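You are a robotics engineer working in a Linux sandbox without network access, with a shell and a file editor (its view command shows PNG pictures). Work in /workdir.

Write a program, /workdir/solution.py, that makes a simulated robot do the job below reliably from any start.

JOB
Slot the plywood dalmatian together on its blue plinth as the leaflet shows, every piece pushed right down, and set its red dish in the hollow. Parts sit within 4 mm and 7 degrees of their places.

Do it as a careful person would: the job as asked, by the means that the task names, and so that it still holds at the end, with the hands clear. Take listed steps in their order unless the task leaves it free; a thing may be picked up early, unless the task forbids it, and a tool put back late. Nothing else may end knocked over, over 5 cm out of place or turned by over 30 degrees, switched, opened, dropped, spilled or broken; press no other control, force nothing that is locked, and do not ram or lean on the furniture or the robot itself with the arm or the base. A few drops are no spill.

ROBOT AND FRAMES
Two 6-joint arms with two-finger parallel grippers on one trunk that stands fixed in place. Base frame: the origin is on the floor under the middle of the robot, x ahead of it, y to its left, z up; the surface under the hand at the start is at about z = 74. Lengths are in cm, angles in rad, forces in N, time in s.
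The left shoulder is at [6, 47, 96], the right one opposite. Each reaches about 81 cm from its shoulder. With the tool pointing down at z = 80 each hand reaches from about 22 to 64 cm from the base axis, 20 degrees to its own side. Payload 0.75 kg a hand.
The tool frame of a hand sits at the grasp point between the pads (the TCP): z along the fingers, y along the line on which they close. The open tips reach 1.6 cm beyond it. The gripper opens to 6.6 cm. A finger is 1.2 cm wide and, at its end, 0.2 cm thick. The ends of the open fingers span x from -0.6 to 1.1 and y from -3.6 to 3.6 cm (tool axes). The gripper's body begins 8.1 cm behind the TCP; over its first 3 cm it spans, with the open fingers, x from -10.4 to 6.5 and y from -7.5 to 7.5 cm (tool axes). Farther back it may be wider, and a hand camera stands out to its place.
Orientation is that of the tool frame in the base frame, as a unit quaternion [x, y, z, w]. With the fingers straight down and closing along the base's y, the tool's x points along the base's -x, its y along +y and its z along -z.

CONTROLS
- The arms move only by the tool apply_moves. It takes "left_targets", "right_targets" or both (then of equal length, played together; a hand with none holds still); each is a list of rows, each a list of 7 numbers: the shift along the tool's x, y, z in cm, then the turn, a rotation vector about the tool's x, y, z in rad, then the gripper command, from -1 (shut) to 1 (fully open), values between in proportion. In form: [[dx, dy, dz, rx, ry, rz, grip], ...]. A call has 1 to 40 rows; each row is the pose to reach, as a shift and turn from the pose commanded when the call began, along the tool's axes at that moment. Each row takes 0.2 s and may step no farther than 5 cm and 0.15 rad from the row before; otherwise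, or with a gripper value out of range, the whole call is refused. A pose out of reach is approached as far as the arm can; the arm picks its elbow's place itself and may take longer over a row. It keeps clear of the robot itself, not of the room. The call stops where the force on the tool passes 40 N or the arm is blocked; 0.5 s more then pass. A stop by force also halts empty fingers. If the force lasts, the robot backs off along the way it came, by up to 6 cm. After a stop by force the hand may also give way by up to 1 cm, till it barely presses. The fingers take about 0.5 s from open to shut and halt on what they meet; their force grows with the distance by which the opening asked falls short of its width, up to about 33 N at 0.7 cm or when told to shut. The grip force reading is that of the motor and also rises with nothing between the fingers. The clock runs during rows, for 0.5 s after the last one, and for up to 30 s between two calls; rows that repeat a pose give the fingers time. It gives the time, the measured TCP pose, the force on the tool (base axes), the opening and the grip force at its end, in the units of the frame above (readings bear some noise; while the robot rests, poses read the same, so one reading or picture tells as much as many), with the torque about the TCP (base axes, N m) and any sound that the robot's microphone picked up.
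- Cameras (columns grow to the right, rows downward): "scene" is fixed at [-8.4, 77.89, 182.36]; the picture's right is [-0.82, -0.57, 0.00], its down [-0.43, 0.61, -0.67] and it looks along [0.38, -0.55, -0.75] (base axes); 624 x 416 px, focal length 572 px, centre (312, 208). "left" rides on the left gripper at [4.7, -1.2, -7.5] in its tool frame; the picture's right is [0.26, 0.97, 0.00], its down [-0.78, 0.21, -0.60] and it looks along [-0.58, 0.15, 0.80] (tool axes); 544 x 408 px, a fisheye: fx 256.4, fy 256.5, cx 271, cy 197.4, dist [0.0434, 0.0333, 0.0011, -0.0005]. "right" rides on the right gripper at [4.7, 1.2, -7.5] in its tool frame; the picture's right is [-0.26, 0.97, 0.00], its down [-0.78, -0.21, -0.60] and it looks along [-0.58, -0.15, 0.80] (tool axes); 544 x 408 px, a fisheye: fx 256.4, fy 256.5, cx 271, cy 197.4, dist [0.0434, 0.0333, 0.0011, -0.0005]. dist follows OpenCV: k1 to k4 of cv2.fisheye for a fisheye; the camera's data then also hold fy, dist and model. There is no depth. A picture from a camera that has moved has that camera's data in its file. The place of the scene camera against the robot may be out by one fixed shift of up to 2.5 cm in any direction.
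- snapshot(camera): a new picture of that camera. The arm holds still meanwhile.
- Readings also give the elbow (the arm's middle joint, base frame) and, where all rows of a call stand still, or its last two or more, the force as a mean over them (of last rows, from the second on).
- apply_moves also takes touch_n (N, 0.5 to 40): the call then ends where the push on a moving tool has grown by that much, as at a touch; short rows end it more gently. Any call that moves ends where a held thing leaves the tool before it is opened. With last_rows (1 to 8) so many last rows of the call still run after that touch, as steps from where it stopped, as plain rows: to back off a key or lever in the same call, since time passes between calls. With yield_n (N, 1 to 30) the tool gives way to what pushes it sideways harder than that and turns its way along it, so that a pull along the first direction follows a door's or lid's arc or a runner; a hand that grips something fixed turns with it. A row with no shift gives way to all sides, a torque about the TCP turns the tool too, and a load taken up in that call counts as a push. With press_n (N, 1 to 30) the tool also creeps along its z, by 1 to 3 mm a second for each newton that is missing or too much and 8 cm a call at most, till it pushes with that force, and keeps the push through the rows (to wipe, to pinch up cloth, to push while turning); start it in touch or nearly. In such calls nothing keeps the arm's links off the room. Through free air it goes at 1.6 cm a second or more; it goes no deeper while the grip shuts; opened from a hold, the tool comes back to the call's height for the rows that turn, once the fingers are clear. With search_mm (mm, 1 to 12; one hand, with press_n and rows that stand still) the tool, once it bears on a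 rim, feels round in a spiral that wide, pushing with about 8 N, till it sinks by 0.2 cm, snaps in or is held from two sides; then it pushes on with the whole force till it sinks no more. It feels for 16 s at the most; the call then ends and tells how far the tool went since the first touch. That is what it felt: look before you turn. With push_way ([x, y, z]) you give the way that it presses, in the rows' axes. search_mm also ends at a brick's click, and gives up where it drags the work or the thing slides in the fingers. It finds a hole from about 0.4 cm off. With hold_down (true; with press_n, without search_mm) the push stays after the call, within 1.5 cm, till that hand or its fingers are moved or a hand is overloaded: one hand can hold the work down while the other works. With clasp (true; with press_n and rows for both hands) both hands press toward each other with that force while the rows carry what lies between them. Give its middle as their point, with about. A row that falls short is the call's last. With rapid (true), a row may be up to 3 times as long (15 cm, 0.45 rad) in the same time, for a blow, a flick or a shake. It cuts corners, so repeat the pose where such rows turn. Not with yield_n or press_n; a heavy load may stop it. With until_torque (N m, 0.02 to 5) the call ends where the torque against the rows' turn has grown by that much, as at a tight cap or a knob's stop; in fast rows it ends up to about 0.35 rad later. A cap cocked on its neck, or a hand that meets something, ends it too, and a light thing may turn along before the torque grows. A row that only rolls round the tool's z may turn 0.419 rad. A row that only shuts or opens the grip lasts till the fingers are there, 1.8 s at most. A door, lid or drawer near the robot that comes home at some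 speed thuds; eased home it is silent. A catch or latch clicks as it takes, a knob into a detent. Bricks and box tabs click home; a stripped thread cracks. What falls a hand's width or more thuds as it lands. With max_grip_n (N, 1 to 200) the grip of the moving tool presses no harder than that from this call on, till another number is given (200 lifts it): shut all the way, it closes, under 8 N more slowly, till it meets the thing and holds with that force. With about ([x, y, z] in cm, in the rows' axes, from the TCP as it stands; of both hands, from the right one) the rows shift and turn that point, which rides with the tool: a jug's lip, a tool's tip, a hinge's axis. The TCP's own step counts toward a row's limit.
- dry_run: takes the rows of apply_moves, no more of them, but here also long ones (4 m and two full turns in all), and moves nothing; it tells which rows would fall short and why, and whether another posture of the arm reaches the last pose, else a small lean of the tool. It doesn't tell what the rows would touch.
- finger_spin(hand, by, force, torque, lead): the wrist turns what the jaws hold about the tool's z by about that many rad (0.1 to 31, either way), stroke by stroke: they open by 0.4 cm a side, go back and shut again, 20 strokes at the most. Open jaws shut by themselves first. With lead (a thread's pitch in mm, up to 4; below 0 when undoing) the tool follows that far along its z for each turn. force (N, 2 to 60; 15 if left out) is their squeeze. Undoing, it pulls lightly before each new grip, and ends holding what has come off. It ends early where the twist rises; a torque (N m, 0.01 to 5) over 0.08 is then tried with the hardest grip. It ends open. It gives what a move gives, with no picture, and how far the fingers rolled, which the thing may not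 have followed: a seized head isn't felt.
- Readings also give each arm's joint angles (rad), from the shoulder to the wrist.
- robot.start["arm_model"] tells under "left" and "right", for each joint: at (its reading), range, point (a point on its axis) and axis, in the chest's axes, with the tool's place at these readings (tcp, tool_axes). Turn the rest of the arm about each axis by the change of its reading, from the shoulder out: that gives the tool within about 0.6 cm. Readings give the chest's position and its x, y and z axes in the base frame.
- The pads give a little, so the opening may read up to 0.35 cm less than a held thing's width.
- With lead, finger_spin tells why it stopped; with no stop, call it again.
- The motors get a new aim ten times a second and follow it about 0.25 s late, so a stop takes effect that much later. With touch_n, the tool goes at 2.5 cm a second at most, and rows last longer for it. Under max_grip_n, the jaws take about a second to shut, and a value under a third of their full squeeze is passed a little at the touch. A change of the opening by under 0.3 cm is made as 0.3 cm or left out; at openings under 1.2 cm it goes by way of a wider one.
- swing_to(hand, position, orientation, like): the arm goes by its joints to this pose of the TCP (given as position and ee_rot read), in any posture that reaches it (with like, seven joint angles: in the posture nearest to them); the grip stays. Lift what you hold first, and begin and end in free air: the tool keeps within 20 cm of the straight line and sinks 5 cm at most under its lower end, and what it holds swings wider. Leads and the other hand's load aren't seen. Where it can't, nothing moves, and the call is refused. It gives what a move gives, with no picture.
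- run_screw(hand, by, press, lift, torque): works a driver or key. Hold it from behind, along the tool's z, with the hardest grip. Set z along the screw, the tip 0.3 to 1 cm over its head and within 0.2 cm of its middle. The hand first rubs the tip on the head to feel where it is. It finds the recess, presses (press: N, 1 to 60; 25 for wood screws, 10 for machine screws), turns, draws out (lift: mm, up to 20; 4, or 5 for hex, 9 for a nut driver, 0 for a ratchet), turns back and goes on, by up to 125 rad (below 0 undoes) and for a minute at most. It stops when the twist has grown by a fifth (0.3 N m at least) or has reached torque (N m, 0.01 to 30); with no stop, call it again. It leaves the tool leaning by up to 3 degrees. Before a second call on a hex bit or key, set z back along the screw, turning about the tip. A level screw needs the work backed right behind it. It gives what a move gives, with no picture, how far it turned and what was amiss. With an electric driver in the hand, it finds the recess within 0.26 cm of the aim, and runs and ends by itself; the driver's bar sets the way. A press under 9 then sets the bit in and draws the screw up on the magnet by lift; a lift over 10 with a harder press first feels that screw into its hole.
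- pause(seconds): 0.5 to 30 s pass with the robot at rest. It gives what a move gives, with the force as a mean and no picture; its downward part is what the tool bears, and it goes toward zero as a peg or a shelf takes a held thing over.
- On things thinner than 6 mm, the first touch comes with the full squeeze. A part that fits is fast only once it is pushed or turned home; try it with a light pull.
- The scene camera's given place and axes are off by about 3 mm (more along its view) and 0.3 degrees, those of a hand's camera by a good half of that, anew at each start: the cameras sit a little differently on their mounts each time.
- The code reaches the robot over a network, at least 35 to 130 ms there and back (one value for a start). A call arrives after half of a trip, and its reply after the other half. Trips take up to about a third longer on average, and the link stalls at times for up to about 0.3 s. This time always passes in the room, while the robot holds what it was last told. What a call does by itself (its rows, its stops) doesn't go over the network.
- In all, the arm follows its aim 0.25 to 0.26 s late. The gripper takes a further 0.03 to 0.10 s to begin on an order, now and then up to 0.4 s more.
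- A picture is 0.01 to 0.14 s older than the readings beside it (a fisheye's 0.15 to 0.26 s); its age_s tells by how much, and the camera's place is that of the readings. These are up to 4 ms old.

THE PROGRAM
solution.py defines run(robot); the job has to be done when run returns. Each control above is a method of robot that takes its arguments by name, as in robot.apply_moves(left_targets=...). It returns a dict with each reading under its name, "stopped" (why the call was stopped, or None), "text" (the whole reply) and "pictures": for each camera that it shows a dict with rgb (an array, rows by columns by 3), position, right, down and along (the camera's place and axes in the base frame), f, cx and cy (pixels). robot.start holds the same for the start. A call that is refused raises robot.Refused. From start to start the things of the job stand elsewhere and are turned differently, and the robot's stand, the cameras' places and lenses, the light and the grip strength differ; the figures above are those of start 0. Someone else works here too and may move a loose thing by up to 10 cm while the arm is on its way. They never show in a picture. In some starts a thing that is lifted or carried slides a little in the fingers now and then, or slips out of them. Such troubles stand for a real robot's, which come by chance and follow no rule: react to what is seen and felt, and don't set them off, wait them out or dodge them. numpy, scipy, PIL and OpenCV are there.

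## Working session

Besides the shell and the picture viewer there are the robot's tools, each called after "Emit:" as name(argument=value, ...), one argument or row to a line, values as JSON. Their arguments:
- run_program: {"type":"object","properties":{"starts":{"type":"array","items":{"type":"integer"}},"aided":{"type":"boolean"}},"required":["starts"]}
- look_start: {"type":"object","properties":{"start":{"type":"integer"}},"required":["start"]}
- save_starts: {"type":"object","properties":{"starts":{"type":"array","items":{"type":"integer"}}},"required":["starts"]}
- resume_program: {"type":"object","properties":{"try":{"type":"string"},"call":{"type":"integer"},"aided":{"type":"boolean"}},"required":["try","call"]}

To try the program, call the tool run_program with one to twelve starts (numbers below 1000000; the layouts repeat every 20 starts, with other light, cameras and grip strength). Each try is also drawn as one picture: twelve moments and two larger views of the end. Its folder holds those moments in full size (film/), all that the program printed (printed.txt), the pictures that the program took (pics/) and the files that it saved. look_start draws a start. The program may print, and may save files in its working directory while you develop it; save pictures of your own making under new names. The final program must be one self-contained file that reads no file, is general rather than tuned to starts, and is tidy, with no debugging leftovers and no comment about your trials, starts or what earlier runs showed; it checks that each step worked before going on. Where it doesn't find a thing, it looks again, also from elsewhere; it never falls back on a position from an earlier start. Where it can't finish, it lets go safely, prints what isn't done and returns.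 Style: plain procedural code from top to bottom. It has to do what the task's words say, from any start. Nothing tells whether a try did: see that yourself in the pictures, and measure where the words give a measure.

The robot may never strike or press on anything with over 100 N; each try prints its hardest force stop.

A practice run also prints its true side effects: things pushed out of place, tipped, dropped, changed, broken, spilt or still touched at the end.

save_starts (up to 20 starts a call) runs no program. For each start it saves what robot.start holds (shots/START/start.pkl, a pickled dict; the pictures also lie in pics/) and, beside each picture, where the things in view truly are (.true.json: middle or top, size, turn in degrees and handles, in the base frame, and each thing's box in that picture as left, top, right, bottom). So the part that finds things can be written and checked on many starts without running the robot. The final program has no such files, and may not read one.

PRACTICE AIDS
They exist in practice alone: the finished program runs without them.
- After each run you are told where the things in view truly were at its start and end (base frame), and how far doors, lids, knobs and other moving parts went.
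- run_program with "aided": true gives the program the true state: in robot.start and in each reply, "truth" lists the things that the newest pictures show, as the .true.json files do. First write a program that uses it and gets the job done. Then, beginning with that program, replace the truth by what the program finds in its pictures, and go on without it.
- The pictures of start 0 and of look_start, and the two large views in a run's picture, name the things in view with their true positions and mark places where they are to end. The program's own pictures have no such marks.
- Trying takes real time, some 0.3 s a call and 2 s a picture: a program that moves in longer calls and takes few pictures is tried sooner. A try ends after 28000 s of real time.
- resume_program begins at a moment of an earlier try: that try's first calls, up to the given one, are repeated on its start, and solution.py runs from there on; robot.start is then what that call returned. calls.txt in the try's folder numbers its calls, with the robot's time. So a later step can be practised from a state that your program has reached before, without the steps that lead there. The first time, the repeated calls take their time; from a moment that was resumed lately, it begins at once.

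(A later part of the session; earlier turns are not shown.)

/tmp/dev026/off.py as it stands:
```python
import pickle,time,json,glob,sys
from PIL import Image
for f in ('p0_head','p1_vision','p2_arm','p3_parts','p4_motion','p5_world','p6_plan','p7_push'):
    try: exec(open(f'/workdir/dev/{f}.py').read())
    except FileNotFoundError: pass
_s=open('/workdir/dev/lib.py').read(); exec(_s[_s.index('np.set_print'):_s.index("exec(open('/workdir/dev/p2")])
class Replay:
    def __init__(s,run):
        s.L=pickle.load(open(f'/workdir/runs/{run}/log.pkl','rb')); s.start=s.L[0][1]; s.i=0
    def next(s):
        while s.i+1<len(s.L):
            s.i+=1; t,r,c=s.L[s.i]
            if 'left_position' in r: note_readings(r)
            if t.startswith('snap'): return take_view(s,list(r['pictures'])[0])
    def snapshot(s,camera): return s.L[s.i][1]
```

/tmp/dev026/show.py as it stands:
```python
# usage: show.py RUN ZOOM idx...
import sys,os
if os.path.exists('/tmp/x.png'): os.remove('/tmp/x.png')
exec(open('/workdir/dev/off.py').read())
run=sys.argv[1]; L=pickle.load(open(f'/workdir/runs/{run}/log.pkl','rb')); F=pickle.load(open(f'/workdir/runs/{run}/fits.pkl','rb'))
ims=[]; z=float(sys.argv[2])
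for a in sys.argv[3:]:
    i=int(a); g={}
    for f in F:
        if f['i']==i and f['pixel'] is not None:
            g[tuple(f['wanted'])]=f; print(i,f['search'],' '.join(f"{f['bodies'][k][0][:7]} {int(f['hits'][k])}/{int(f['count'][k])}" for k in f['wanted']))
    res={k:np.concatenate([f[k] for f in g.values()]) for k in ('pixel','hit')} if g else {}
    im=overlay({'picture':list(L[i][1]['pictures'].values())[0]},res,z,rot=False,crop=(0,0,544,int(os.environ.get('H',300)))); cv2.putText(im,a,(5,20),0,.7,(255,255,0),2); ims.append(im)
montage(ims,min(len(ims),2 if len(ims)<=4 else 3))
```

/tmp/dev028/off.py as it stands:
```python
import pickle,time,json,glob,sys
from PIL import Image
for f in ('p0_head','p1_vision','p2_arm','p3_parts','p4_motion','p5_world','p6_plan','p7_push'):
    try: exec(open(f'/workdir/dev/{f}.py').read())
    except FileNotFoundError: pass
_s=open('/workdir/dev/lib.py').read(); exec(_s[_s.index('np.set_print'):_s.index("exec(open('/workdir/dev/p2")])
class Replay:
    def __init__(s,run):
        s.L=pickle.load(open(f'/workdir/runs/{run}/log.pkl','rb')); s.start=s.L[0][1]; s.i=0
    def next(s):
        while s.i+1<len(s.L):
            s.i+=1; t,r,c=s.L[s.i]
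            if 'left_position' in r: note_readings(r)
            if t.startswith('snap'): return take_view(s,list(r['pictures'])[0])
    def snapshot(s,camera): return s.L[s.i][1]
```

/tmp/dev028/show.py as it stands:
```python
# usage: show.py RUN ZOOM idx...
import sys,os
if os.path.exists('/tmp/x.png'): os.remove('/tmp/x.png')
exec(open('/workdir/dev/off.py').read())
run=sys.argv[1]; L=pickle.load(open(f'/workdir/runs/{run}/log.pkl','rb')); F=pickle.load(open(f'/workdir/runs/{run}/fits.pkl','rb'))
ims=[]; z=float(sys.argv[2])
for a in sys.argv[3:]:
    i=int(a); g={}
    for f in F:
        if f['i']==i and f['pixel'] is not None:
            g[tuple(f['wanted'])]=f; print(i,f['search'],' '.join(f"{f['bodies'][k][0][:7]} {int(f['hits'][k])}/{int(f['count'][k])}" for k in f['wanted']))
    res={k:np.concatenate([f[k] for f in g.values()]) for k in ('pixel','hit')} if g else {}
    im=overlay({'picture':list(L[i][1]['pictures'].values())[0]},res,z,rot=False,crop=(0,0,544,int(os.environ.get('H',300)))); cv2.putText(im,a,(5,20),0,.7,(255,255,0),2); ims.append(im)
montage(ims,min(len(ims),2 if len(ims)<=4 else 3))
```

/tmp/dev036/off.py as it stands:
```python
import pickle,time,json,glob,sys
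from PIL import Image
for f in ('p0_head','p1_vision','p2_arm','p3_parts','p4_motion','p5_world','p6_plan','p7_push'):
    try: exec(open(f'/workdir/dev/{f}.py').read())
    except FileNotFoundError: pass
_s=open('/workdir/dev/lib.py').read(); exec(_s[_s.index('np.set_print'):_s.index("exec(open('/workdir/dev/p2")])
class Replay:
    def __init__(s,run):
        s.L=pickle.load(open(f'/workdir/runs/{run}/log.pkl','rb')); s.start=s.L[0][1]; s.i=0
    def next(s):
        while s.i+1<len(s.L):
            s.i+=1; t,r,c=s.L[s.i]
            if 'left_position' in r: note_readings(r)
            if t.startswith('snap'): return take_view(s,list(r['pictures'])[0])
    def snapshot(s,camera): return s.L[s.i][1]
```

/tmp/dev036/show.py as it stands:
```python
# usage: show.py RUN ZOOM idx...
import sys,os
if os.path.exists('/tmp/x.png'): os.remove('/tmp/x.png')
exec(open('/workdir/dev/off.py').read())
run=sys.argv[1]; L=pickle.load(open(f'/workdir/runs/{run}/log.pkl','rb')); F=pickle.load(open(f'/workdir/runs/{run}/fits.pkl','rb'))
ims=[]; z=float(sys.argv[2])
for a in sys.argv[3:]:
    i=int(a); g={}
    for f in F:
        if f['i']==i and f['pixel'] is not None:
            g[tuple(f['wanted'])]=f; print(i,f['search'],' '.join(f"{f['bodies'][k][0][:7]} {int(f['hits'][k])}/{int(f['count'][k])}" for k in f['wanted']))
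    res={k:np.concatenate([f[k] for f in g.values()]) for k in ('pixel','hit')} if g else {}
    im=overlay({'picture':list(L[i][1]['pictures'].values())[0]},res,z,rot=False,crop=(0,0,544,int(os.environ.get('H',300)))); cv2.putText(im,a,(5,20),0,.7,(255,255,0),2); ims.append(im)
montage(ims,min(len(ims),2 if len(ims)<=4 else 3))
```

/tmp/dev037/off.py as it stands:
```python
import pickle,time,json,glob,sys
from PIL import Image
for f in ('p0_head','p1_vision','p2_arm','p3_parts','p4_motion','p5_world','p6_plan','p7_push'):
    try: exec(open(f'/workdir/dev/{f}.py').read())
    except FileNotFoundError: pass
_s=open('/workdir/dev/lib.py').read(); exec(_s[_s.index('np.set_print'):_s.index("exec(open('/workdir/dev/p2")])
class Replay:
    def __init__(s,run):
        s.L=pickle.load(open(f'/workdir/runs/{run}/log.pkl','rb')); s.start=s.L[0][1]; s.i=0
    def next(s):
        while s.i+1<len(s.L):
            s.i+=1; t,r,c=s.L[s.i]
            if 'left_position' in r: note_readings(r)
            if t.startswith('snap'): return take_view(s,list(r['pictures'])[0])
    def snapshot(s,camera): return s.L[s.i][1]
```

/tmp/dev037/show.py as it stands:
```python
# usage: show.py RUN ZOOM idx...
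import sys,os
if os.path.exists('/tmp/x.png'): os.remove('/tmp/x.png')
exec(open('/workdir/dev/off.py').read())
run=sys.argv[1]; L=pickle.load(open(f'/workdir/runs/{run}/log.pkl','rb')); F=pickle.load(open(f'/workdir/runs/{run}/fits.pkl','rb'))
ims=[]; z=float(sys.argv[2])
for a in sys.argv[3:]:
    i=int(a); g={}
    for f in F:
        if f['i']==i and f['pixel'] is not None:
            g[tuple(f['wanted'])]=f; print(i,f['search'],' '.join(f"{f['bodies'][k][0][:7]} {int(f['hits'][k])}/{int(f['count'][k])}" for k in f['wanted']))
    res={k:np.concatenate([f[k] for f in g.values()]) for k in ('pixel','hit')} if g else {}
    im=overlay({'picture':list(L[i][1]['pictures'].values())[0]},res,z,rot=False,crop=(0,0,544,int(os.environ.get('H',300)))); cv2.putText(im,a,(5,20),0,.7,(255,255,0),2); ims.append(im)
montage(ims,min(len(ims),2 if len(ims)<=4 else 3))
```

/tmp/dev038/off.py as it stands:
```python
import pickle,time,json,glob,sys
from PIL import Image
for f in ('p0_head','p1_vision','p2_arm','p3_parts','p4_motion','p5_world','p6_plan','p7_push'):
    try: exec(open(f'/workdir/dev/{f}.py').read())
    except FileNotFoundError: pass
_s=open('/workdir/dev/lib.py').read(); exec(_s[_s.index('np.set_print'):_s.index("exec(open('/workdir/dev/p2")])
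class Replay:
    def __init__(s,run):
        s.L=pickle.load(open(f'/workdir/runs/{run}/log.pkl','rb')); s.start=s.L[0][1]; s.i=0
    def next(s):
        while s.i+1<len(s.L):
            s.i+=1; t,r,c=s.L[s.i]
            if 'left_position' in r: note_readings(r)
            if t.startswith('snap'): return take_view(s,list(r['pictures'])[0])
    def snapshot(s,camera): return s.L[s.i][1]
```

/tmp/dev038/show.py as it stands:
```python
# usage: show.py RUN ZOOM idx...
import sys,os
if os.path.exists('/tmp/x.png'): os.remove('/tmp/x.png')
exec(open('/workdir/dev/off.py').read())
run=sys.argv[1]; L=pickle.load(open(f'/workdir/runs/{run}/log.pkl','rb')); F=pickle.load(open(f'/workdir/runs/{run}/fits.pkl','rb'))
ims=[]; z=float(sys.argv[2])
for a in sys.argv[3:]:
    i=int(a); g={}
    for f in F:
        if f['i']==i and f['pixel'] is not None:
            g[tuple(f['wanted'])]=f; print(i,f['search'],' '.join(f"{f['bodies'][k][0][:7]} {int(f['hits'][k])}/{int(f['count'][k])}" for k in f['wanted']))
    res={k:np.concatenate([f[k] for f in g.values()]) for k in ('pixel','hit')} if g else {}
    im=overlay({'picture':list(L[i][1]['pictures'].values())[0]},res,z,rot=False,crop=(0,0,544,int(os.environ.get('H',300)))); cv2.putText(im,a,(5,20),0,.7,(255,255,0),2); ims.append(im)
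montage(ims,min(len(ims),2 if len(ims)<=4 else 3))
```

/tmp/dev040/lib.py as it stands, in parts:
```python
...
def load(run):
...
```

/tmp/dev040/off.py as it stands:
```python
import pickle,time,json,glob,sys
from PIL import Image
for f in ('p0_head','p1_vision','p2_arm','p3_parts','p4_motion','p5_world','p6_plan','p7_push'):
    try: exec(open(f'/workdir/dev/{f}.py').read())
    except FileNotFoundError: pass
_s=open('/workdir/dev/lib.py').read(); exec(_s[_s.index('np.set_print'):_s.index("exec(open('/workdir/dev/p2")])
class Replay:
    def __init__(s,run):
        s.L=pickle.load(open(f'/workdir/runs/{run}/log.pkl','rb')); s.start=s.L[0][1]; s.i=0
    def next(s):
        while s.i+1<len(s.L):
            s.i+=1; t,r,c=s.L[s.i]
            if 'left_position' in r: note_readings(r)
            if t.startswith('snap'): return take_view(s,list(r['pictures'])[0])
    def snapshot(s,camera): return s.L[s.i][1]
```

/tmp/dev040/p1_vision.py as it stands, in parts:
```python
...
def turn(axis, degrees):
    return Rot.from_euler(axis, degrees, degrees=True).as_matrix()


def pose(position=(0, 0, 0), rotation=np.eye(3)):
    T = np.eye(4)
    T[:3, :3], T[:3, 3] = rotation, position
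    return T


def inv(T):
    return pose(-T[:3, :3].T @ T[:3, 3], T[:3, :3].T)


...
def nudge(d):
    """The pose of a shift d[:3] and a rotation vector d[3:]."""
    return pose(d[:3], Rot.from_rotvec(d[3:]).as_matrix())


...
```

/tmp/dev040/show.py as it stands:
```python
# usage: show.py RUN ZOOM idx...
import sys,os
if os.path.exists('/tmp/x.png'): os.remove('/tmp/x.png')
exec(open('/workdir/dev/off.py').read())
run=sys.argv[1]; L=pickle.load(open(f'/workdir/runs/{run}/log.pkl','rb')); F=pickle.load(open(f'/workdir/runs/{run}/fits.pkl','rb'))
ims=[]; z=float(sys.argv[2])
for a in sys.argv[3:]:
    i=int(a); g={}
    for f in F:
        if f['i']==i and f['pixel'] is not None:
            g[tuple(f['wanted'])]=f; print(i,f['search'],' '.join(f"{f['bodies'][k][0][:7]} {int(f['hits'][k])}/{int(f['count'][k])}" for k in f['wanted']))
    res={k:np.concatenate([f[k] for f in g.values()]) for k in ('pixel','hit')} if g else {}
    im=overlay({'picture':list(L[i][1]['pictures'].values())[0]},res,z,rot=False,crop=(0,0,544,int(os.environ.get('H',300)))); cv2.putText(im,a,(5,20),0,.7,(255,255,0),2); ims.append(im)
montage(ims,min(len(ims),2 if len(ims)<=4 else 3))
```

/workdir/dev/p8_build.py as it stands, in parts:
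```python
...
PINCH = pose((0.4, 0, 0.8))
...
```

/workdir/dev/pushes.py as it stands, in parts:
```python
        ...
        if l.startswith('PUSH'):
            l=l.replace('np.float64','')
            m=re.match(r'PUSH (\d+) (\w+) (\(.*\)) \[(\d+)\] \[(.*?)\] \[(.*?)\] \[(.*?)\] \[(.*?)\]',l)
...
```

```bash
cd /workdir; cat > /tmp/fs.py <<'EOF'
exec(open('/workdir/dev/off.py').read())
import glob,re
for d in sorted(glob.glob('/workdir/runs/039_*')+glob.glob('/workdir/runs/042_*')):
    F=pickle.load(open(d+'/faces.pkl','rb')); lines=open(d+'/debug.txt').read().split('\n')
    for f in F:
        k=next(n for n,l in enumerate(lines) if l.startswith('FACE') and f"#{f['i']} " in l)
        l=lines[k+1]
        if 'False' in l: print(d[14:],f['name'],'X'); continue
        g=np.array([float(x) for x in l.split('[')[2].strip(']').split()]); g[3:]=np.radians(g[3:])
        G=f['piece']['grasped']; new=G@nudge(g); tool=f['tool']
        level=PINCH@pose(rotation=turn('y',np.degrees(np.arctan2(-tool[2,0],-tool[2,2]))))
        def mv(P):
            M=inv(level)@P@inv(G)@level
            return np.r_[M[0,3],M[2,3],np.degrees(np.arctan2(M[0,2],M[0,0]))]
        if slide_ok:=np.abs(mv(f['piece']['pose'])[:2]).max()>0.15: print(d[14:],f['name'].ljust(12),'before',mv(f['piece']['pose']),'after',mv(new), l.split()[2])
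EOF
python3 /tmp/fs.py
```

```text
Traceback (most recent call last):
  File "/tmp/fs.py", line 11, in <module>
    level=PINCH@pose(rotation=turn('y',np.degrees(np.arctan2(-tool[2,0],-tool[2,2]))))
          ^^^^^
NameError: name 'PINCH' is not defined
```

```bash
cd /workdir; cat dev/off.py; sed -i '1a PINCH=pose((0.4,0,0.8))' /tmp/fs.py; python3 /tmp/fs.py
```

```text
import pickle,time,json,glob,sys
from PIL import Image
for f in ('p0_head','p1_vision','p2_arm','p3_parts','p4_motion','p5_world','p6_plan','p7_push'):
    try: exec(open(f'/workdir/dev/{f}.py').read())
    except FileNotFoundError: pass
_s=open('/workdir/dev/lib.py').read(); exec(_s[_s.index('np.set_print'):_s.index("exec(open('/workdir/dev/p2")])
class Replay:
    def __init__(s,run):
        s.L=pickle.load(open(f'/workdir/runs/{run}/log.pkl','rb')); s.start=s.L[0][1]; s.i=0
    def next(s):
        while s.i+1<len(s.L):
            s.i+=1; t,r,c=s.L[s.i]
            if 'left_position' in r: note_readings(r)
            if t.startswith('snap'): return take_view(s,list(r['pictures'])[0])
    def snapshot(s,camera): return s.L[s.i][1]
039_start133 front legs   before [0.02 0.67 1.48] after [-0.11  0.73  2.63] [152/166]
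039_start133 backbone     before [-0.04 -0.26  5.32] after [-0.05 -0.26  5.3 ] [120/125]
039_start133 large rib c  before [0.01 0.39 0.31] after [-0.08  0.38  2.16] [51/53]
039_start133 small rib b  before [-0.01  0.64 -0.44] after [-0.15  0.51  0.91] [16/17]
039_start133 ears         before [-0.    0.33 -0.12] after [-0.06  0.23  3.47] [18/19]
039_start141 collar       before [ 0.02  0.7  -0.11] after [0.01 0.57 2.5 ] [56/56]
039_start141 collar       before [0.02 0.4  0.32] after [-0.02  0.42  3.12] [52/55]
039_start141 bone         before [-0.01  0.26 -0.11] after [0.   0.22 4.27] [11/12]
039_start141 ears         before [-0.    0.3  -0.13] after [-0.06  0.16  4.4 ] [30/33]
039_start142 large rib c  before [0.02 0.38 0.64] after [-0.07  0.49  4.61] [76/80]
039_start142 collar       before [0.01 0.42 0.5 ] after [-0.15  0.46  3.65] [52/53]
039_start147 front legs   before [-0.01  0.37  0.11] after [-0.29  0.59  3.67] [150/185]
039_start147 hind legs    before [-0.03  0.69 -0.42] after [-0.    0.58  1.22] [144/187]
039_start147 hind legs    before [-0.01  0.34 -1.2 ] after [-0.16  0.33  0.53] [153/182]
039_start147 large rib a  before [-0.05  0.18 -1.62] after [-0.    0.38  0.01] [54/57]
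039_start147 large rib a  before [0.01 0.38 0.01] after [-0.13  0.41  2.28] [62/66]
039_start147 small rib b  before [-0.03  0.22 -1.12] after [-0.04  0.21 -1.14] [30/34]
039_start147 small rib b  before [-0.03  0.22 -1.12] after [-0.08  0.33 -1.93] [32/37]
039_start147 rump         before [0.04 0.79 1.  ] after [-0.19  0.73  7.71] [53/57]
042_start118 backbone     before [ 0.02  0.31 -2.72] after [ 0.01  0.21 -3.59] [131/141]
042_start118 large rib c  before [ 0.    0.31 -0.39] after [-0.06  0.2   1.56] [57/61]
042_start118 collar       before [-0.02  0.26 -0.53] after [-0.06  0.06 -1.41] [38/38]
042_start145 bone         before [0.01 0.73 0.04] after [-0.29  0.4  -1.34] [10/11]
042_start145 bone         before [0.01 0.72 0.08] after [-0.29  0.36 -0.23] [10/12]
042_start145 bone         before [0.   0.72 0.12] after [-0.31  0.4  -0.24] [8/13]
042_start145 bone         before [0.   0.37 0.14] after [-0.13  0.23 -0.81] [7/14]
042_start151 small rib b  before [-0.02  0.22 -1.21] after [ 0.03  0.2  -1.62] [33/34]
042_start154 large rib a  before [-0.02  0.22 -1.45] after [ 0.01  0.13 -0.95] [59/62]
042_start154 small rib b  before [0.06 0.38 0.55] after [0.01 0.18 5.  ] [38/40]
042_start154 ears         before [0.15 0.84 1.48] after [0.2  0.76 1.03] [44/47]
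042_start157 hind legs    before [-0.01  0.33  0.57] after [-0.03  0.38  0.54] [173/189]
042_start157 large rib c  before [-0.02  0.25 -1.01] after [-0.02  0.27 -1.51] [62/65]
042_start157 collar       before [0.01 0.38 0.44] after [-0.04  0.2   6.23] [44/47]
042_start158 backbone     before [ 0.04  0.68 -5.72] after [ 0.06  0.64 -5.2 ] [108/114]
042_start158 small rib a  before [-0.    0.3  -0.29] after [-0.11  0.19  3.35] [37/37]
042_start159 large rib a  before [0.02 0.4  0.51] after [-0.13  0.3   4.64] [75/77]
042_start159 large rib c  before [-0.03  0.26 -1.04] after [-0.08  0.33 -0.95] [68/72]
```

```bash
cd /workdir; awk '/##### small rib b/{f=1} /##### collar/{f=0} f' runs/042_start118/debug.txt | sed 's/np.float64//g' | cut -c1-170 | tail -32; grep -n "##### small rib b\|##### collar" runs/042_start118/debug.txt
```

```text
down 3.53 [[0.05 0.05 3.53]] [1.5, -0.7, 1.0]
down 2.92 [[0.1  0.03 2.87]] [0.1, 0.1, 2.4]
down 2.30 [[0.11 0.01 2.38]] [0.1, -0.9, 2.6]
  held #389 [29/30] 0 0.97 [ 0.04  0.03  0.01 -0.12 -0.06  0.35]
  dog #389 [1254/1343] [[ 0.02 -0.04 -0.  ]] [[ 0.15 -0.05  2.37]] [0.96]
settled 2.30 [[0.03 0.07 2.05]] 392
down 1.53 [[0.25 0.03 1.72]] [1.6, -1.0, 2.0]
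down 0.77 [[0.28 0.02 0.91]] [0.7, -2.4, 1.7]
down 0.00 [[0.25 0.04 0.15]] [0.1, -1.6, 1.7]
press [[ 0.28 -0.03  0.01]] [0.3, -0.7, 5.2]
  held #396 [30/31] 0 0.97 [ 0.04  0.02  0.   -0.13 -0.05  0.37]
  dog #396 [1013/1098] [[ 0.23 -0.03 -0.01]] [[ 0.23 -0.05  0.  ]] [0.9]
relaxed [[-0.05  0.12  0.1 ]] [-5.3, 5.2, 0.2]
placed #402 [1509/1568] 0.98 [-0.06  0.07  0.03 -0.07 -6.25  0.11]
STRAIGHTEN small rib b [-0.06  0.07  0.03 -0.07 -6.25  0.11] 0.89 False [-1.64  4.29  0.  ]
at grip [ 0.23  0.08  0.1  -0.04  0.07 -0.36]
  held #408 [24/26] 0 0.92 [ 0.03  0.02  0.01 -0.    0.01  0.2 ]
  dog #408 [1002/1063] [[ 0.03 -0.03  0.01]] [[-0.01  0.03  0.05]] [0.95]
upright [[-0.01  0.03  0.05]] 0.05
  held #409 [25/26] 0 0.95 [0.03 0.02 0.01 0.01 0.03 0.22]
  dog #409 [1003/1060] [[ 0.02 -0.03  0.01]] [[-0.02  0.02  0.05]] [0.98]
upright [[-0.02  0.02  0.05]] 0.05
placed #413 [1520/1600] 0.96 [ 0.01  0.01  0.03  0.02 -5.55  0.02]
STRAIGHTEN small rib b [ 0.01  0.01  0.03  0.02 -5.55  0.02] 0.79 False [-1.64  4.29  0.  ]
at grip [ 0.09  0.14 -0.05 -0.23  0.12 -0.12]
  held #418 [27/29] 0 0.94 [ 0.04  0.03  0.01 -0.04 -0.01  0.32]
  dog #418 [1012/1078] [[ 0.1  -0.05  0.01]] [[ 0.06 -0.03  0.03]] [0.97]
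upright [[ 0.06 -0.03  0.03]] -0.02
  held #419 [28/30] 0 0.94 [ 0.05  0.03  0.01 -0.06 -0.02  0.36]
  dog #419 [1008/1072] [[ 0.11 -0.05  0.01]] [[ 0.07 -0.04  0.03]] [0.97]
upright [[ 0.07 -0.04  0.03]] -0.02
placed #423 [1552/1612] 0.98 [ 0.01  0.05  0.04 -0.02 -5.16  0.12]
284:##### small rib b 374
327:##### collar 423
```

```bash
cd /workdir; cat > /tmp/yw.py <<'EOF'
import pickle,numpy as np,sys
L=pickle.load(open(f'/workdir/runs/{sys.argv[1]}/log.pkl','rb'))
for i in range(int(sys.argv[2]),int(sys.argv[3])):
    t,r,c=L[i]
    s=[(x['centre'],x['yaw'],x['tilt']) for x in r.get('truth',[]) if x['name']==sys.argv[4] and x['centre'][2]>83]
    print(i,t,s,r.get('left_gripper_width'),r.get('left_force'))
EOF
python3 /tmp/yw.py 042_start118 392 424 'small rib' | cut -c1-170; H=300 python3 dev/show.py 042_start118 1.4 396 402 408 413
```

```text
392 apply_moves [([35.5, -1.8, 85.2], 96.0, 0), ([37.7, -1.5, 86.9], -83.0, 1)] 0.29 [1.6, -1.0, 2.0]
393 apply_moves [([35.5, -1.8, 85.2], 96.0, 0), ([37.8, -1.6, 86.1], -83.0, 1)] 0.29 [0.7, -2.4, 1.7]
394 apply_moves [([35.5, -1.8, 85.2], 96.0, 0), ([37.7, -1.5, 85.3], -83.0, 1)] 0.29 [0.1, -1.6, 1.7]
395 apply_moves [([35.5, -1.8, 85.2], 96.0, 1), ([37.8, -1.6, 85.2], -83.0, 1)] 0.29 [0.3, -0.7, 5.2]
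396 snap  [([35.5, -1.8, 85.2], 96.0, 1), ([37.8, -1.6, 85.2], -83.0, 1)] None None
397 apply_moves [([35.5, -1.7, 85.2], 96.0, 1), ([37.7, -1.5, 85.2], -83.0, 1)] 0.29 [-5.0, 4.7, 0.8]
398 apply_moves [([35.5, -1.7, 85.2], 96.0, 1), ([37.7, -1.5, 85.3], -83.0, 2)] 0.29 [-5.3, 5.2, 0.2]
399 apply_moves [([35.3, -1.8, 85.2], 96.0, 0), ([37.5, -1.5, 85.2], -85.0, 0)] 1.28 [-5.5, 5.6, 0.4]
400 apply_moves [([35.3, -1.8, 85.2], 96.0, 0), ([37.5, -1.5, 85.2], -90.0, 0)] 1.28 [0.1, -0.2, -4.3]
401 apply_moves [([35.3, -1.8, 85.2], 96.0, 0), ([37.5, -1.5, 85.2], -90.0, 0)] 2.38 [0.8, -0.3, 2.4]
402 snap  [([35.3, -1.8, 85.2], 96.0, 0), ([37.5, -1.5, 85.2], -90.0, 0)] None None
403 apply_moves [([35.3, -1.8, 85.2], 96.0, 0), ([37.5, -1.5, 85.2], -90.0, 0)] 1.28 [-1.3, 3.0, 0.9]
404 apply_moves [([35.3, -1.8, 85.2], 96.0, 0), ([37.5, -1.5, 85.2], -90.0, 0)] 1.28 [0.8, -0.5, 2.3]
405 apply_moves [([35.3, -1.8, 85.2], 96.0, 0), ([37.5, -1.5, 85.2], -90.0, 0)] 1.28 [0.9, -0.9, 1.8]
406 apply_moves [([35.3, -1.8, 85.2], 96.0, 0), ([37.5, -1.5, 85.2], -90.0, 0)] 1.28 [1.4, -0.9, 2.0]
407 apply_moves [([35.3, -1.8, 85.2], 96.0, 0), ([37.5, -1.5, 85.2], -90.0, 0)] 0.29 [1.4, -0.8, 2.0]
408 snap  [([35.3, -1.8, 85.2], 96.0, 0), ([37.5, -1.5, 85.2], -90.0, 0)] None None
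409 snap  [([35.3, -1.8, 85.2], 96.0, 0), ([37.5, -1.5, 85.2], -90.0, 0)] None None
410 apply_moves [([35.3, -1.8, 85.2], 96.0, 0), ([37.5, -1.6, 85.2], -90.0, 0)] 1.28 [1.7, 0.0, 0.7]
411 apply_moves [([35.3, -1.8, 85.2], 96.0, 0), ([37.5, -1.6, 85.2], -90.0, 0)] 1.28 [-0.1, 0.4, -2.8]
412 apply_moves [([35.3, -1.8, 85.2], 96.0, 0), ([37.5, -1.6, 85.2], -90.0, 0)] 2.38 [1.1, -1.4, 2.6]
413 snap  [([35.3, -1.8, 85.2], 96.0, 0), ([37.5, -1.6, 85.2], -90.0, 0)] None None
414 apply_moves [([35.3, -1.8, 85.2], 96.0, 0), ([37.5, -1.6, 85.2], -90.0, 0)] 1.28 [0.2, -0.7, 2.7]
415 apply_moves [([35.3, -1.8, 85.2], 96.0, 0), ([37.5, -1.6, 85.2], -90.0, 0)] 1.28 [0.2, -1.9, 1.4]
416 apply_moves [([35.3, -1.8, 85.2], 96.0, 0), ([37.5, -1.6, 85.2], -90.0, 0)] 1.28 [-0.2, -1.5, 1.5]
417 apply_moves [([35.4, -1.8, 85.2], 96.0, 0), ([37.6, -1.6, 85.2], -89.0, 0)] 0.29 [0.2, -1.2, 4.3]
418 snap  [([35.4, -1.8, 85.2], 96.0, 0), ([37.6, -1.6, 85.2], -89.0, 0)] None None
419 snap  [([35.4, -1.8, 85.2], 96.0, 0), ([37.6, -1.6, 85.2], -89.0, 0)] None None
420 apply_moves [([35.3, -1.8, 85.2], 96.0, 0), ([37.5, -1.6, 85.2], -89.0, 0)] 1.28 [-2.1, 2.0, 1.3]
421 apply_moves [([35.3, -1.8, 85.2], 96.0, 0), ([37.5, -1.6, 85.2], -89.0, 0)] 1.28 [-1.0, 0.5, -3.5]
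422 apply_moves [([35.3, -1.8, 85.2], 96.0, 0), ([37.5, -1.6, 85.2], -89.0, 0)] 2.38 [0.8, -0.7, 2.4]
423 snap  [([35.3, -1.8, 85.2], 96.0, 0), ([37.5, -1.6, 85.2], -89.0, 0)] None None
396 False small r 30/31
396 False plinth 67/76 hind le 230/238 front l 171/178 large r 121/147 small r 44/47 large r 137/151 large r 119/122 backbon 120/134 dish 0/0
402 False plinth 89/93 hind le 219/226 front l 189/196 large r 136/147 small r 101/101 large r 83/94 large r 122/127 small r 126/129 backbon 395/406 dish 44/45
408 False small r 24/26
408 False small r 24/26
408 False small r 24/27
408 False small r 12/37
408 True plinth 68/74 hind le 217/220 front l 195/201 large r 122/138 small r 45/46 large r 112/123 large r 92/104 backbon 148/155 dish 0/0
413 False plinth 89/93 hind le 217/225 front l 185/193 large r 129/138 small r 102/103 large r 92/120 large r 132/136 small r 125/130 backbon 399/409 dish 46/48
```

View /tmp/x.png

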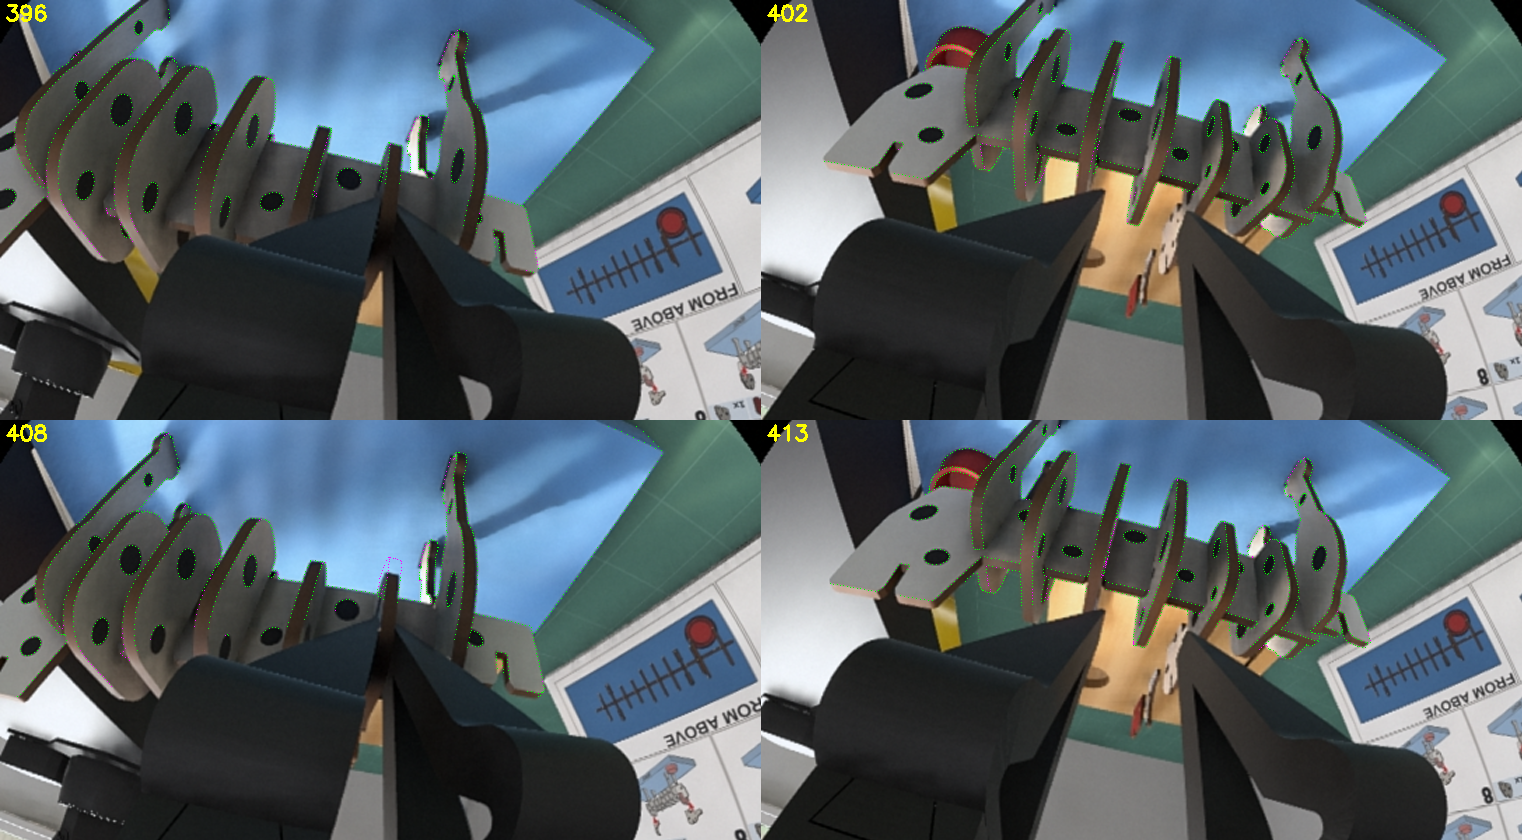

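```bash
cd /workdir; sed -n 1,275p dev/p6_plan.py
```

```text
# ---------------------------------------------------------------- reach and room

JOINT_RANGE = np.array([(-3, 3), (-1.7, 1.7), (0, 2.8), (-2.8, 2.8), (0.25, 2.1), (-2.9, 2.9)])
HAND_BOXES = [((2.8, -3.5, -11), (7.0, 3.5, -6.8)), ((-10.4, -7.5, -11.1), (6.5, 7.5, -8.1)),
              ((-5, -5, -25), (5, 5, -11))]
FINGER_BOXES = [((-0.25, -0.55, 0.9), (1.05, 0.55, 1.7)), ((-0.7, -1, -0.3), (1.35, 1, 0.9)),
                ((-1.3, -1.55, -1.7), (1.7, 1.55, -0.3)), ((-1.8, -2.1, -3.2), (2.1, 2.1, -1.7)),
                ((-2.8, -3.6, -8.1), (2.8, 3.6, -3.2))]
FOREARM_RADIUS = 4.5
OUT_OF_REACH = 300
CORNERS = np.array([(x, y, z) for x in (0, 1) for y in (0, 1) for z in (0, 1)])


def raised(T, cm):
    return pose((0, 0, cm)) @ T


def spare_reach(hand, T):
    """How much farther the arm could stretch at this pose, or these poses; negative if a joint can't do it."""
    q = joints_to(hand, T)
    spare = spare_room(hand, T @ inv(nudge(WORLD['x'][BLOCK[hand]][6:])))
    return np.where(((q > JOINT_RANGE[:, 0]) & (q < JOINT_RANGE[:, 1])).all(-1), spare, np.minimum(spare, 0) - 5)


def outer_points(kind):
    shape = SHAPES[kind]
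    if kind in ('plinth', 'rack'):
        u, v = np.meshgrid(*np.linspace(shape['low'], shape['high'], 16).T[:2])
        return np.c_[u.ravel(), v.ravel(), np.full(u.size, shape['high'][2])]
    line = along_outline(shape['outline'], 0.8)[0]
    return np.c_[line, np.full(len(line), 1.2 if kind == 'dish' else 0)]


OUTER_POINTS = {kind: outer_points(kind) for kind in SHAPES}


def cloud_of(placed):
    """Points on these (name, pose) pairs."""
    return np.concatenate([apply(T, OUTER_POINTS[kind_of(name)]) for name, T in placed] + [[(0, 0, -999)]])


def cloud_now():
    return cloud_of([(name, pose_of(name)) for name in things()])


def finger_boxes(opening):
    return [(np.add(low, (0, -opening / 2, 0)), np.add(high, (0, opening / 2, 0))) for low, high in FINGER_BOXES]


def distance(T, boxes, cloud):
    """The least distance from these boxes, given in the frame T, to the points."""
    low, high = np.array(boxes, float).transpose(1, 0, 2)
    points = apply(inv(T), cloud)[:, None]
    beyond = np.maximum(low - points, points - high)
    return (np.linalg.norm(np.maximum(beyond, 0), axis=2) + np.minimum(beyond.max(2), 0)).min()


def off_leaflet(points):
    return 0.9 * (WORLD['back'] - points[..., 0]) + 0.43 * (points[..., 2] - TABLE_Z)


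def room(T, boxes, cloud):
    """The least distance from these boxes, given in the frame T, to the points, the table and the leaflet."""
    corners = apply(T, np.concatenate([low + CORNERS * np.subtract(high, low) for low, high in boxes]))
    return min(distance(T, boxes, cloud), corners[:, 2].min() - TABLE_Z, off_leaflet(corners).min())


def arm_room(hand, T, cloud, boxes=()):
    """The room round the forearm, the hand's body and these further boxes, were the tool at T."""
    elbow, wrist = chain(hand, joints_for(hand, T))[1][2:4]
    along = np.clip((cloud - elbow) @ (wrist - elbow) / FOREARM ** 2, 0, 1)
    forearm = np.linalg.norm(cloud - elbow - along[:, None] * (wrist - elbow), axis=1).min() - FOREARM_RADIUS
    return min(forearm, room(T, HAND_BOXES + list(boxes), cloud))


def room_now(hand, T, cloud):
    """The room round the arm and what it holds, were the tool at T."""
    least = arm_room(hand, T, cloud, finger_boxes(max(ARMS[hand]['opening'], ARMS[hand]['grip'])))
    for name in pieces_on(hand):
        shape = SHAPES[kind_of(name)]
        least = min(least, room(T @ PIECES[name]['pose'], [(shape['low'], shape['high'])], cloud))
    return least


def shadowed(cloud):
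    """The points and others straight below them: what a hand that comes from above has to keep clear of."""
    return np.concatenate([cloud - (0, 0, depth) for depth in np.arange(0, 22, 2)])


def within_reach(hand, T):
    """The pose, drawn level toward the shoulder as far as the arm needs."""
    T = T.copy()
    for _ in range(60):
        if spare_stretch(hand, T) > 0.7:
            break
        T[:2, 3] -= 0.5 * unit(wrist_of(hand, T)[:2])
    return T


def leaned_in(hand, T):
    """The pose, leaned about the fingertips toward the shoulder by the few degrees that the arm may need."""
    tip = pose(apply(T, FINGERTIP))
    for _ in range(6):
        if min(spare_reach(hand, T), spare_reach(hand, raised(T, 4))) > 0.8:
            break
        axis = np.cross(unit(wrist_of(hand, T) * (1, 1, 0)), (0, 0, 1))
        T = tip @ nudge(np.r_[0, 0, 0, np.radians(axis)]) @ inv(tip) @ T
    return T


def clear_above(hand, T, cm):
    """The lowest pose, at least this far above T, that the arm reaches with room round the hand."""
    cloud = cloud_now()
    for height in cm + np.arange(12):
        above = within_reach(hand, raised(T, height))
        if arm_room(hand, above, cloud, finger_boxes(ARMS[hand]['grip'])) > -0.3:
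            break
    return above


def straight(hand, A, B, step=2.0):
    """Joint readings along the straight line from one true pose of the tool to another."""
    d = gap(A, B)
    n = int(max(np.linalg.norm(d[:3]) / step, np.linalg.norm(d[3:]) / 0.1)) + 1
    return [joints_to(hand, A @ nudge(d * k / n)) for k in range(1, n + 1)]


def go(robot, hand, T, step=2.0, **options):
    return follow(robot, hand, straight(hand, tool_now(hand), T, step), **options)


def travel(robot, hand, goal):
    """Goes up, across and down to the goal, as low as keeps the hand and its load clear of things."""
    start, cloud = tool_now(hand), cloud_now()
    ends = [(T[:2, 3], room_now(hand, T, cloud)) for T in (start, goal)]
    best = (np.inf, None)
    for rise in (0, 2, 4, 7, 10, 14, 18):
        A, B = (within_reach(hand, raised(T, max(start[2, 3], goal[2, 3]) + rise - T[2, 3])) for T in (start, goal))
        a, b = joints_to(hand, A), joints_to(hand, B)
        n = int(max(np.abs(b - a)[:3].max() / 0.06, np.abs(b - a).max() / 0.11)) + 1
        path = straight(hand, start, A) + list(np.linspace(a, b, n + 1)[1:]) + straight(hand, B, goal)
        path, lack = list(np.minimum(path, JOINT_RANGE[:, 1])), 0
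        for q in path + list(np.add(path[1:], path[:-1]) / 2):
            T = true_tool(hand, q)
            wanted = min([2.5] + [there - 0.3 + 0.6 * np.linalg.norm(T[:2, 3] - at) for at, there in ends])
            lack += max(wanted - room_now(hand, T, cloud), 0) ** 2
        best = min(best, (lack + rise / 50, path), key=lambda item: item[0])
        if lack < 0.05:
            break
    if best[0] > 1: DEBUG('TIGHT', hand, best[0], [round(float(e[1]), 1) for e in ends], len(LOG))
    arrived = follow(robot, hand, best[1])
    if arrived and np.linalg.norm(gap(goal, tool_now(hand))[:3]) > 1.2:
        go(robot, hand, goal)
    return np.linalg.norm(gap(goal, tool_now(hand))[:3]) < 1.5


def approach(robot, hand, T, near):
    """Travels to a pose unless the tool is already near it."""
    if np.linalg.norm(gap(T, tool_now(hand)) * (1, 1, 1, 8, 8, 8)) > near:
        travel(robot, hand, T)


def glide(robot, hand, T, points, hop=0.0, **options):
    """A short slow move that brings these points of the tool where they are with the tool at T.

    A slight turn is left as it is. With a hop the tool comes from that far above, so that its joints go on
    without turning back when it is lowered next.
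    """
    now, pivot = tool_now(hand), pose(np.mean(points, 0))
    d = gap(now @ pivot, T @ pivot)
    allowed = 0.015 / np.ptp(points, axis=0).max(initial=2)
    d[3:] *= np.clip(1 - allowed / max(np.linalg.norm(d[3:]), 1e-9), 0, 1)
    T = now @ pivot @ nudge(d) @ inv(pivot)
    path = straight(hand, now, raised(T, hop), 0.6 if hop else 0.25)
    return follow(robot, hand, path + (straight(hand, raised(T, hop), T, 0.25) if hop else []), **options)


def settle(robot, hand, T, points, tolerance, tries=4, **options):
    """Corrects until these points of the tool are within the tolerance of where they are with the tool at T."""
    for attempt in range(tries):
        miss = apply(T, points) - apply(tool_now(hand), points)
        blocked = miss[:, 2].max() < -0.4 and ARMS[hand]['force'][2] > 12
        if blocked or np.abs(miss * (1, 1, 0.4)).max() < tolerance * (1 + attempt / tries):
            return
        glide(robot, hand, T, points, **options)


# ---------------------------------------------------------------- choosing grips

def grips_for(name, table=GRIPS):
    """Poses of the tool in the piece's own axes, each with its tilt."""
    if name == 'dish':
        tools = [(leaning((0, 0, 0.35), bearing, tilt), tilt) for bearing in range(0, 360, 20) for tilt in (10, 20, 30)]
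    else:
        grips = table[kind_of(name)]
        grips = grips if name in LENGTHWISE else grips + [(-u, v, -way) for u, v, way in grips]
        tools = [(pose(rotation=UPRIGHT.T) @ leaning((u, 0, v), 90 - 90 * way, tilt), tilt)
                 for u, v, way in grips for tilt in range(5, 55, 5)]
    return [(T @ pose(-FINGERTIP), tilt) for T, tilt in tools]


def set_later(name):
    """Points on the pieces that stand on the plinth and come after this one in the leaflet."""
    return cloud_of([(other, pose_of(other)) for other in list(STEPS)[list(STEPS).index(name) + 1:] if is_set(other)])


def lift_clear(name, grip):
    """How far above its grip the hand has to be for the fingertips to clear the piece and those set later beside it."""
    top = 1.2 if name == 'dish' else SHAPES[kind_of(name)]['high'][1]
    tip = apply(grip, FINGERTIP)[2 if name == 'dish' else 1]
    later = set_later(name) - apply(pose_of(name) @ grip, FINGERTIP)
    return later[np.hypot(*later[:, :2].T) < 5, 2].max(initial=top - tip - 1.5) + 2.5


def ways_to_place(name):
    """The grips that suit both the rack and the dog so far, each with the piece's seat on the plinth."""
    hand, order = hand_for(name), list(STEPS)
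    earlier = order[:order.index(name)]
    on_rack = cloud_of([(other, pose_of(other)) for other in things([hand + ' rack']) if other not in earlier + [name]])
    on_dog = cloud_of([(other, seated(other)) for other in earlier] + [('plinth', np.eye(4))])
    around = cloud_of([(other, pose_of(other)) for other in things() if other not in (name, PIECES[name]['on'])])
    boxes = HAND_BOXES + FINGER_BOXES[3:]
    ways = []
    for grip, tilt in grips_for(name):
        T = pose_of(name) @ grip
        reach = min(spare_reach(hand, T), spare_reach(hand, raised(T, lift_clear(name, grip))))
        free = min(room(T, boxes, on_rack), distance(T, HAND_BOXES, cloud_of([(name, pose_of(name))])))
        finger_room = distance(T, finger_boxes(FULL_OPENING), shadowed(around)) if name == 'dish' else np.inf
        free = min(free, finger_room, 5 - 20 * abs(T[2, 1]))
        for way in range(0, 360, 20) if name == 'dish' else (1,) if name in LENGTHWISE else (1, -1):
            seat = seated(name, way)
            if free > 0.5 and reach > -1.5 and distance(seat @ grip, boxes, on_dog) > 0.5:
                ways.append({'grip': grip, 'seat': seat, 'tilt': tilt, 'reach': max(reach, 1 + reach / 3),
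                             'room': finger_room})
    return ways


def regrip(name):
    """A grip on a set piece that the arm reaches clear of the pieces set after it, or None."""
    hand, later, best = hand_for(name), shadowed(set_later(name)), (-0.3, None)
    others = np.r_[later, cloud_of([(other, pose_of(other)) for other in things() if other != name])]
    grips = [] if 'legs' in name and is_set('backbone') else [(PIECES[name]['grip'], 25)]
    for grip, tilt in grips + (grips_for(name, LATE_GRIPS) if name in LATE_GRIPS else []):
        T = pose_of(name) @ grip
        reach = spare_reach(hand, T)
        free = min(room(T, finger_boxes(clearing(name)), later), arm_room(hand, T, others), reach / 4, 0.6)
        if reach > 0:
            best = max(best, (free - abs(tilt - 25) / 100, grip), key=lambda item: item[0])
    return best[1]


def strain(name, way, plinth, spare=spare_reach):
    """How hard a way of placing the piece is for the arm, with the plinth at this pose or these poses."""
    reach = way['reach']
    for height in (0, JOINTS[kind_of(name)][1][0] + 1.2):
        reach = np.minimum(reach, spare(hand_for(name), plinth @ raised(way['seat'] @ way['grip'], height)))
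    return (12 * np.exp(-np.maximum(reach, 0) / 2) + (OUT_OF_REACH - 20 * np.minimum(reach, 0)) * (reach < 0.5)
            + abs(way['tilt'] - 25) / 10 + 0.4 * max(15 - way['tilt'], 0) + 0.1 * abs(way['grip'][0, 3]))


def best_way(name):
    """The grip and seat that the arm reaches with most ease and room, or None."""
    hand, plinth, best = hand_for(name), board_pose('plinth'), (OUT_OF_REACH, None)
    racks, dog = (cloud_of([(other, pose_of(other)) for other in things(boards) if other != name])
                  for boards in (RACKS, ['plinth']))
    for cost, way in sorted(((strain(name, way, plinth), way) for way in ways_to_place(name)), key=lambda item: item[0]):
        if cost > best[0]:
            break
        free = min(way['room'], arm_room(hand, plinth @ way['seat'] @ way['grip'], racks),
                   arm_room(hand, pose_of(name) @ way['grip'], shadowed(dog)))
        if free > 0.3:
            best = min(best, (cost + 4 * max(2.5 - free, 0), way), key=lambda item: item[0])
    return best[1]
```

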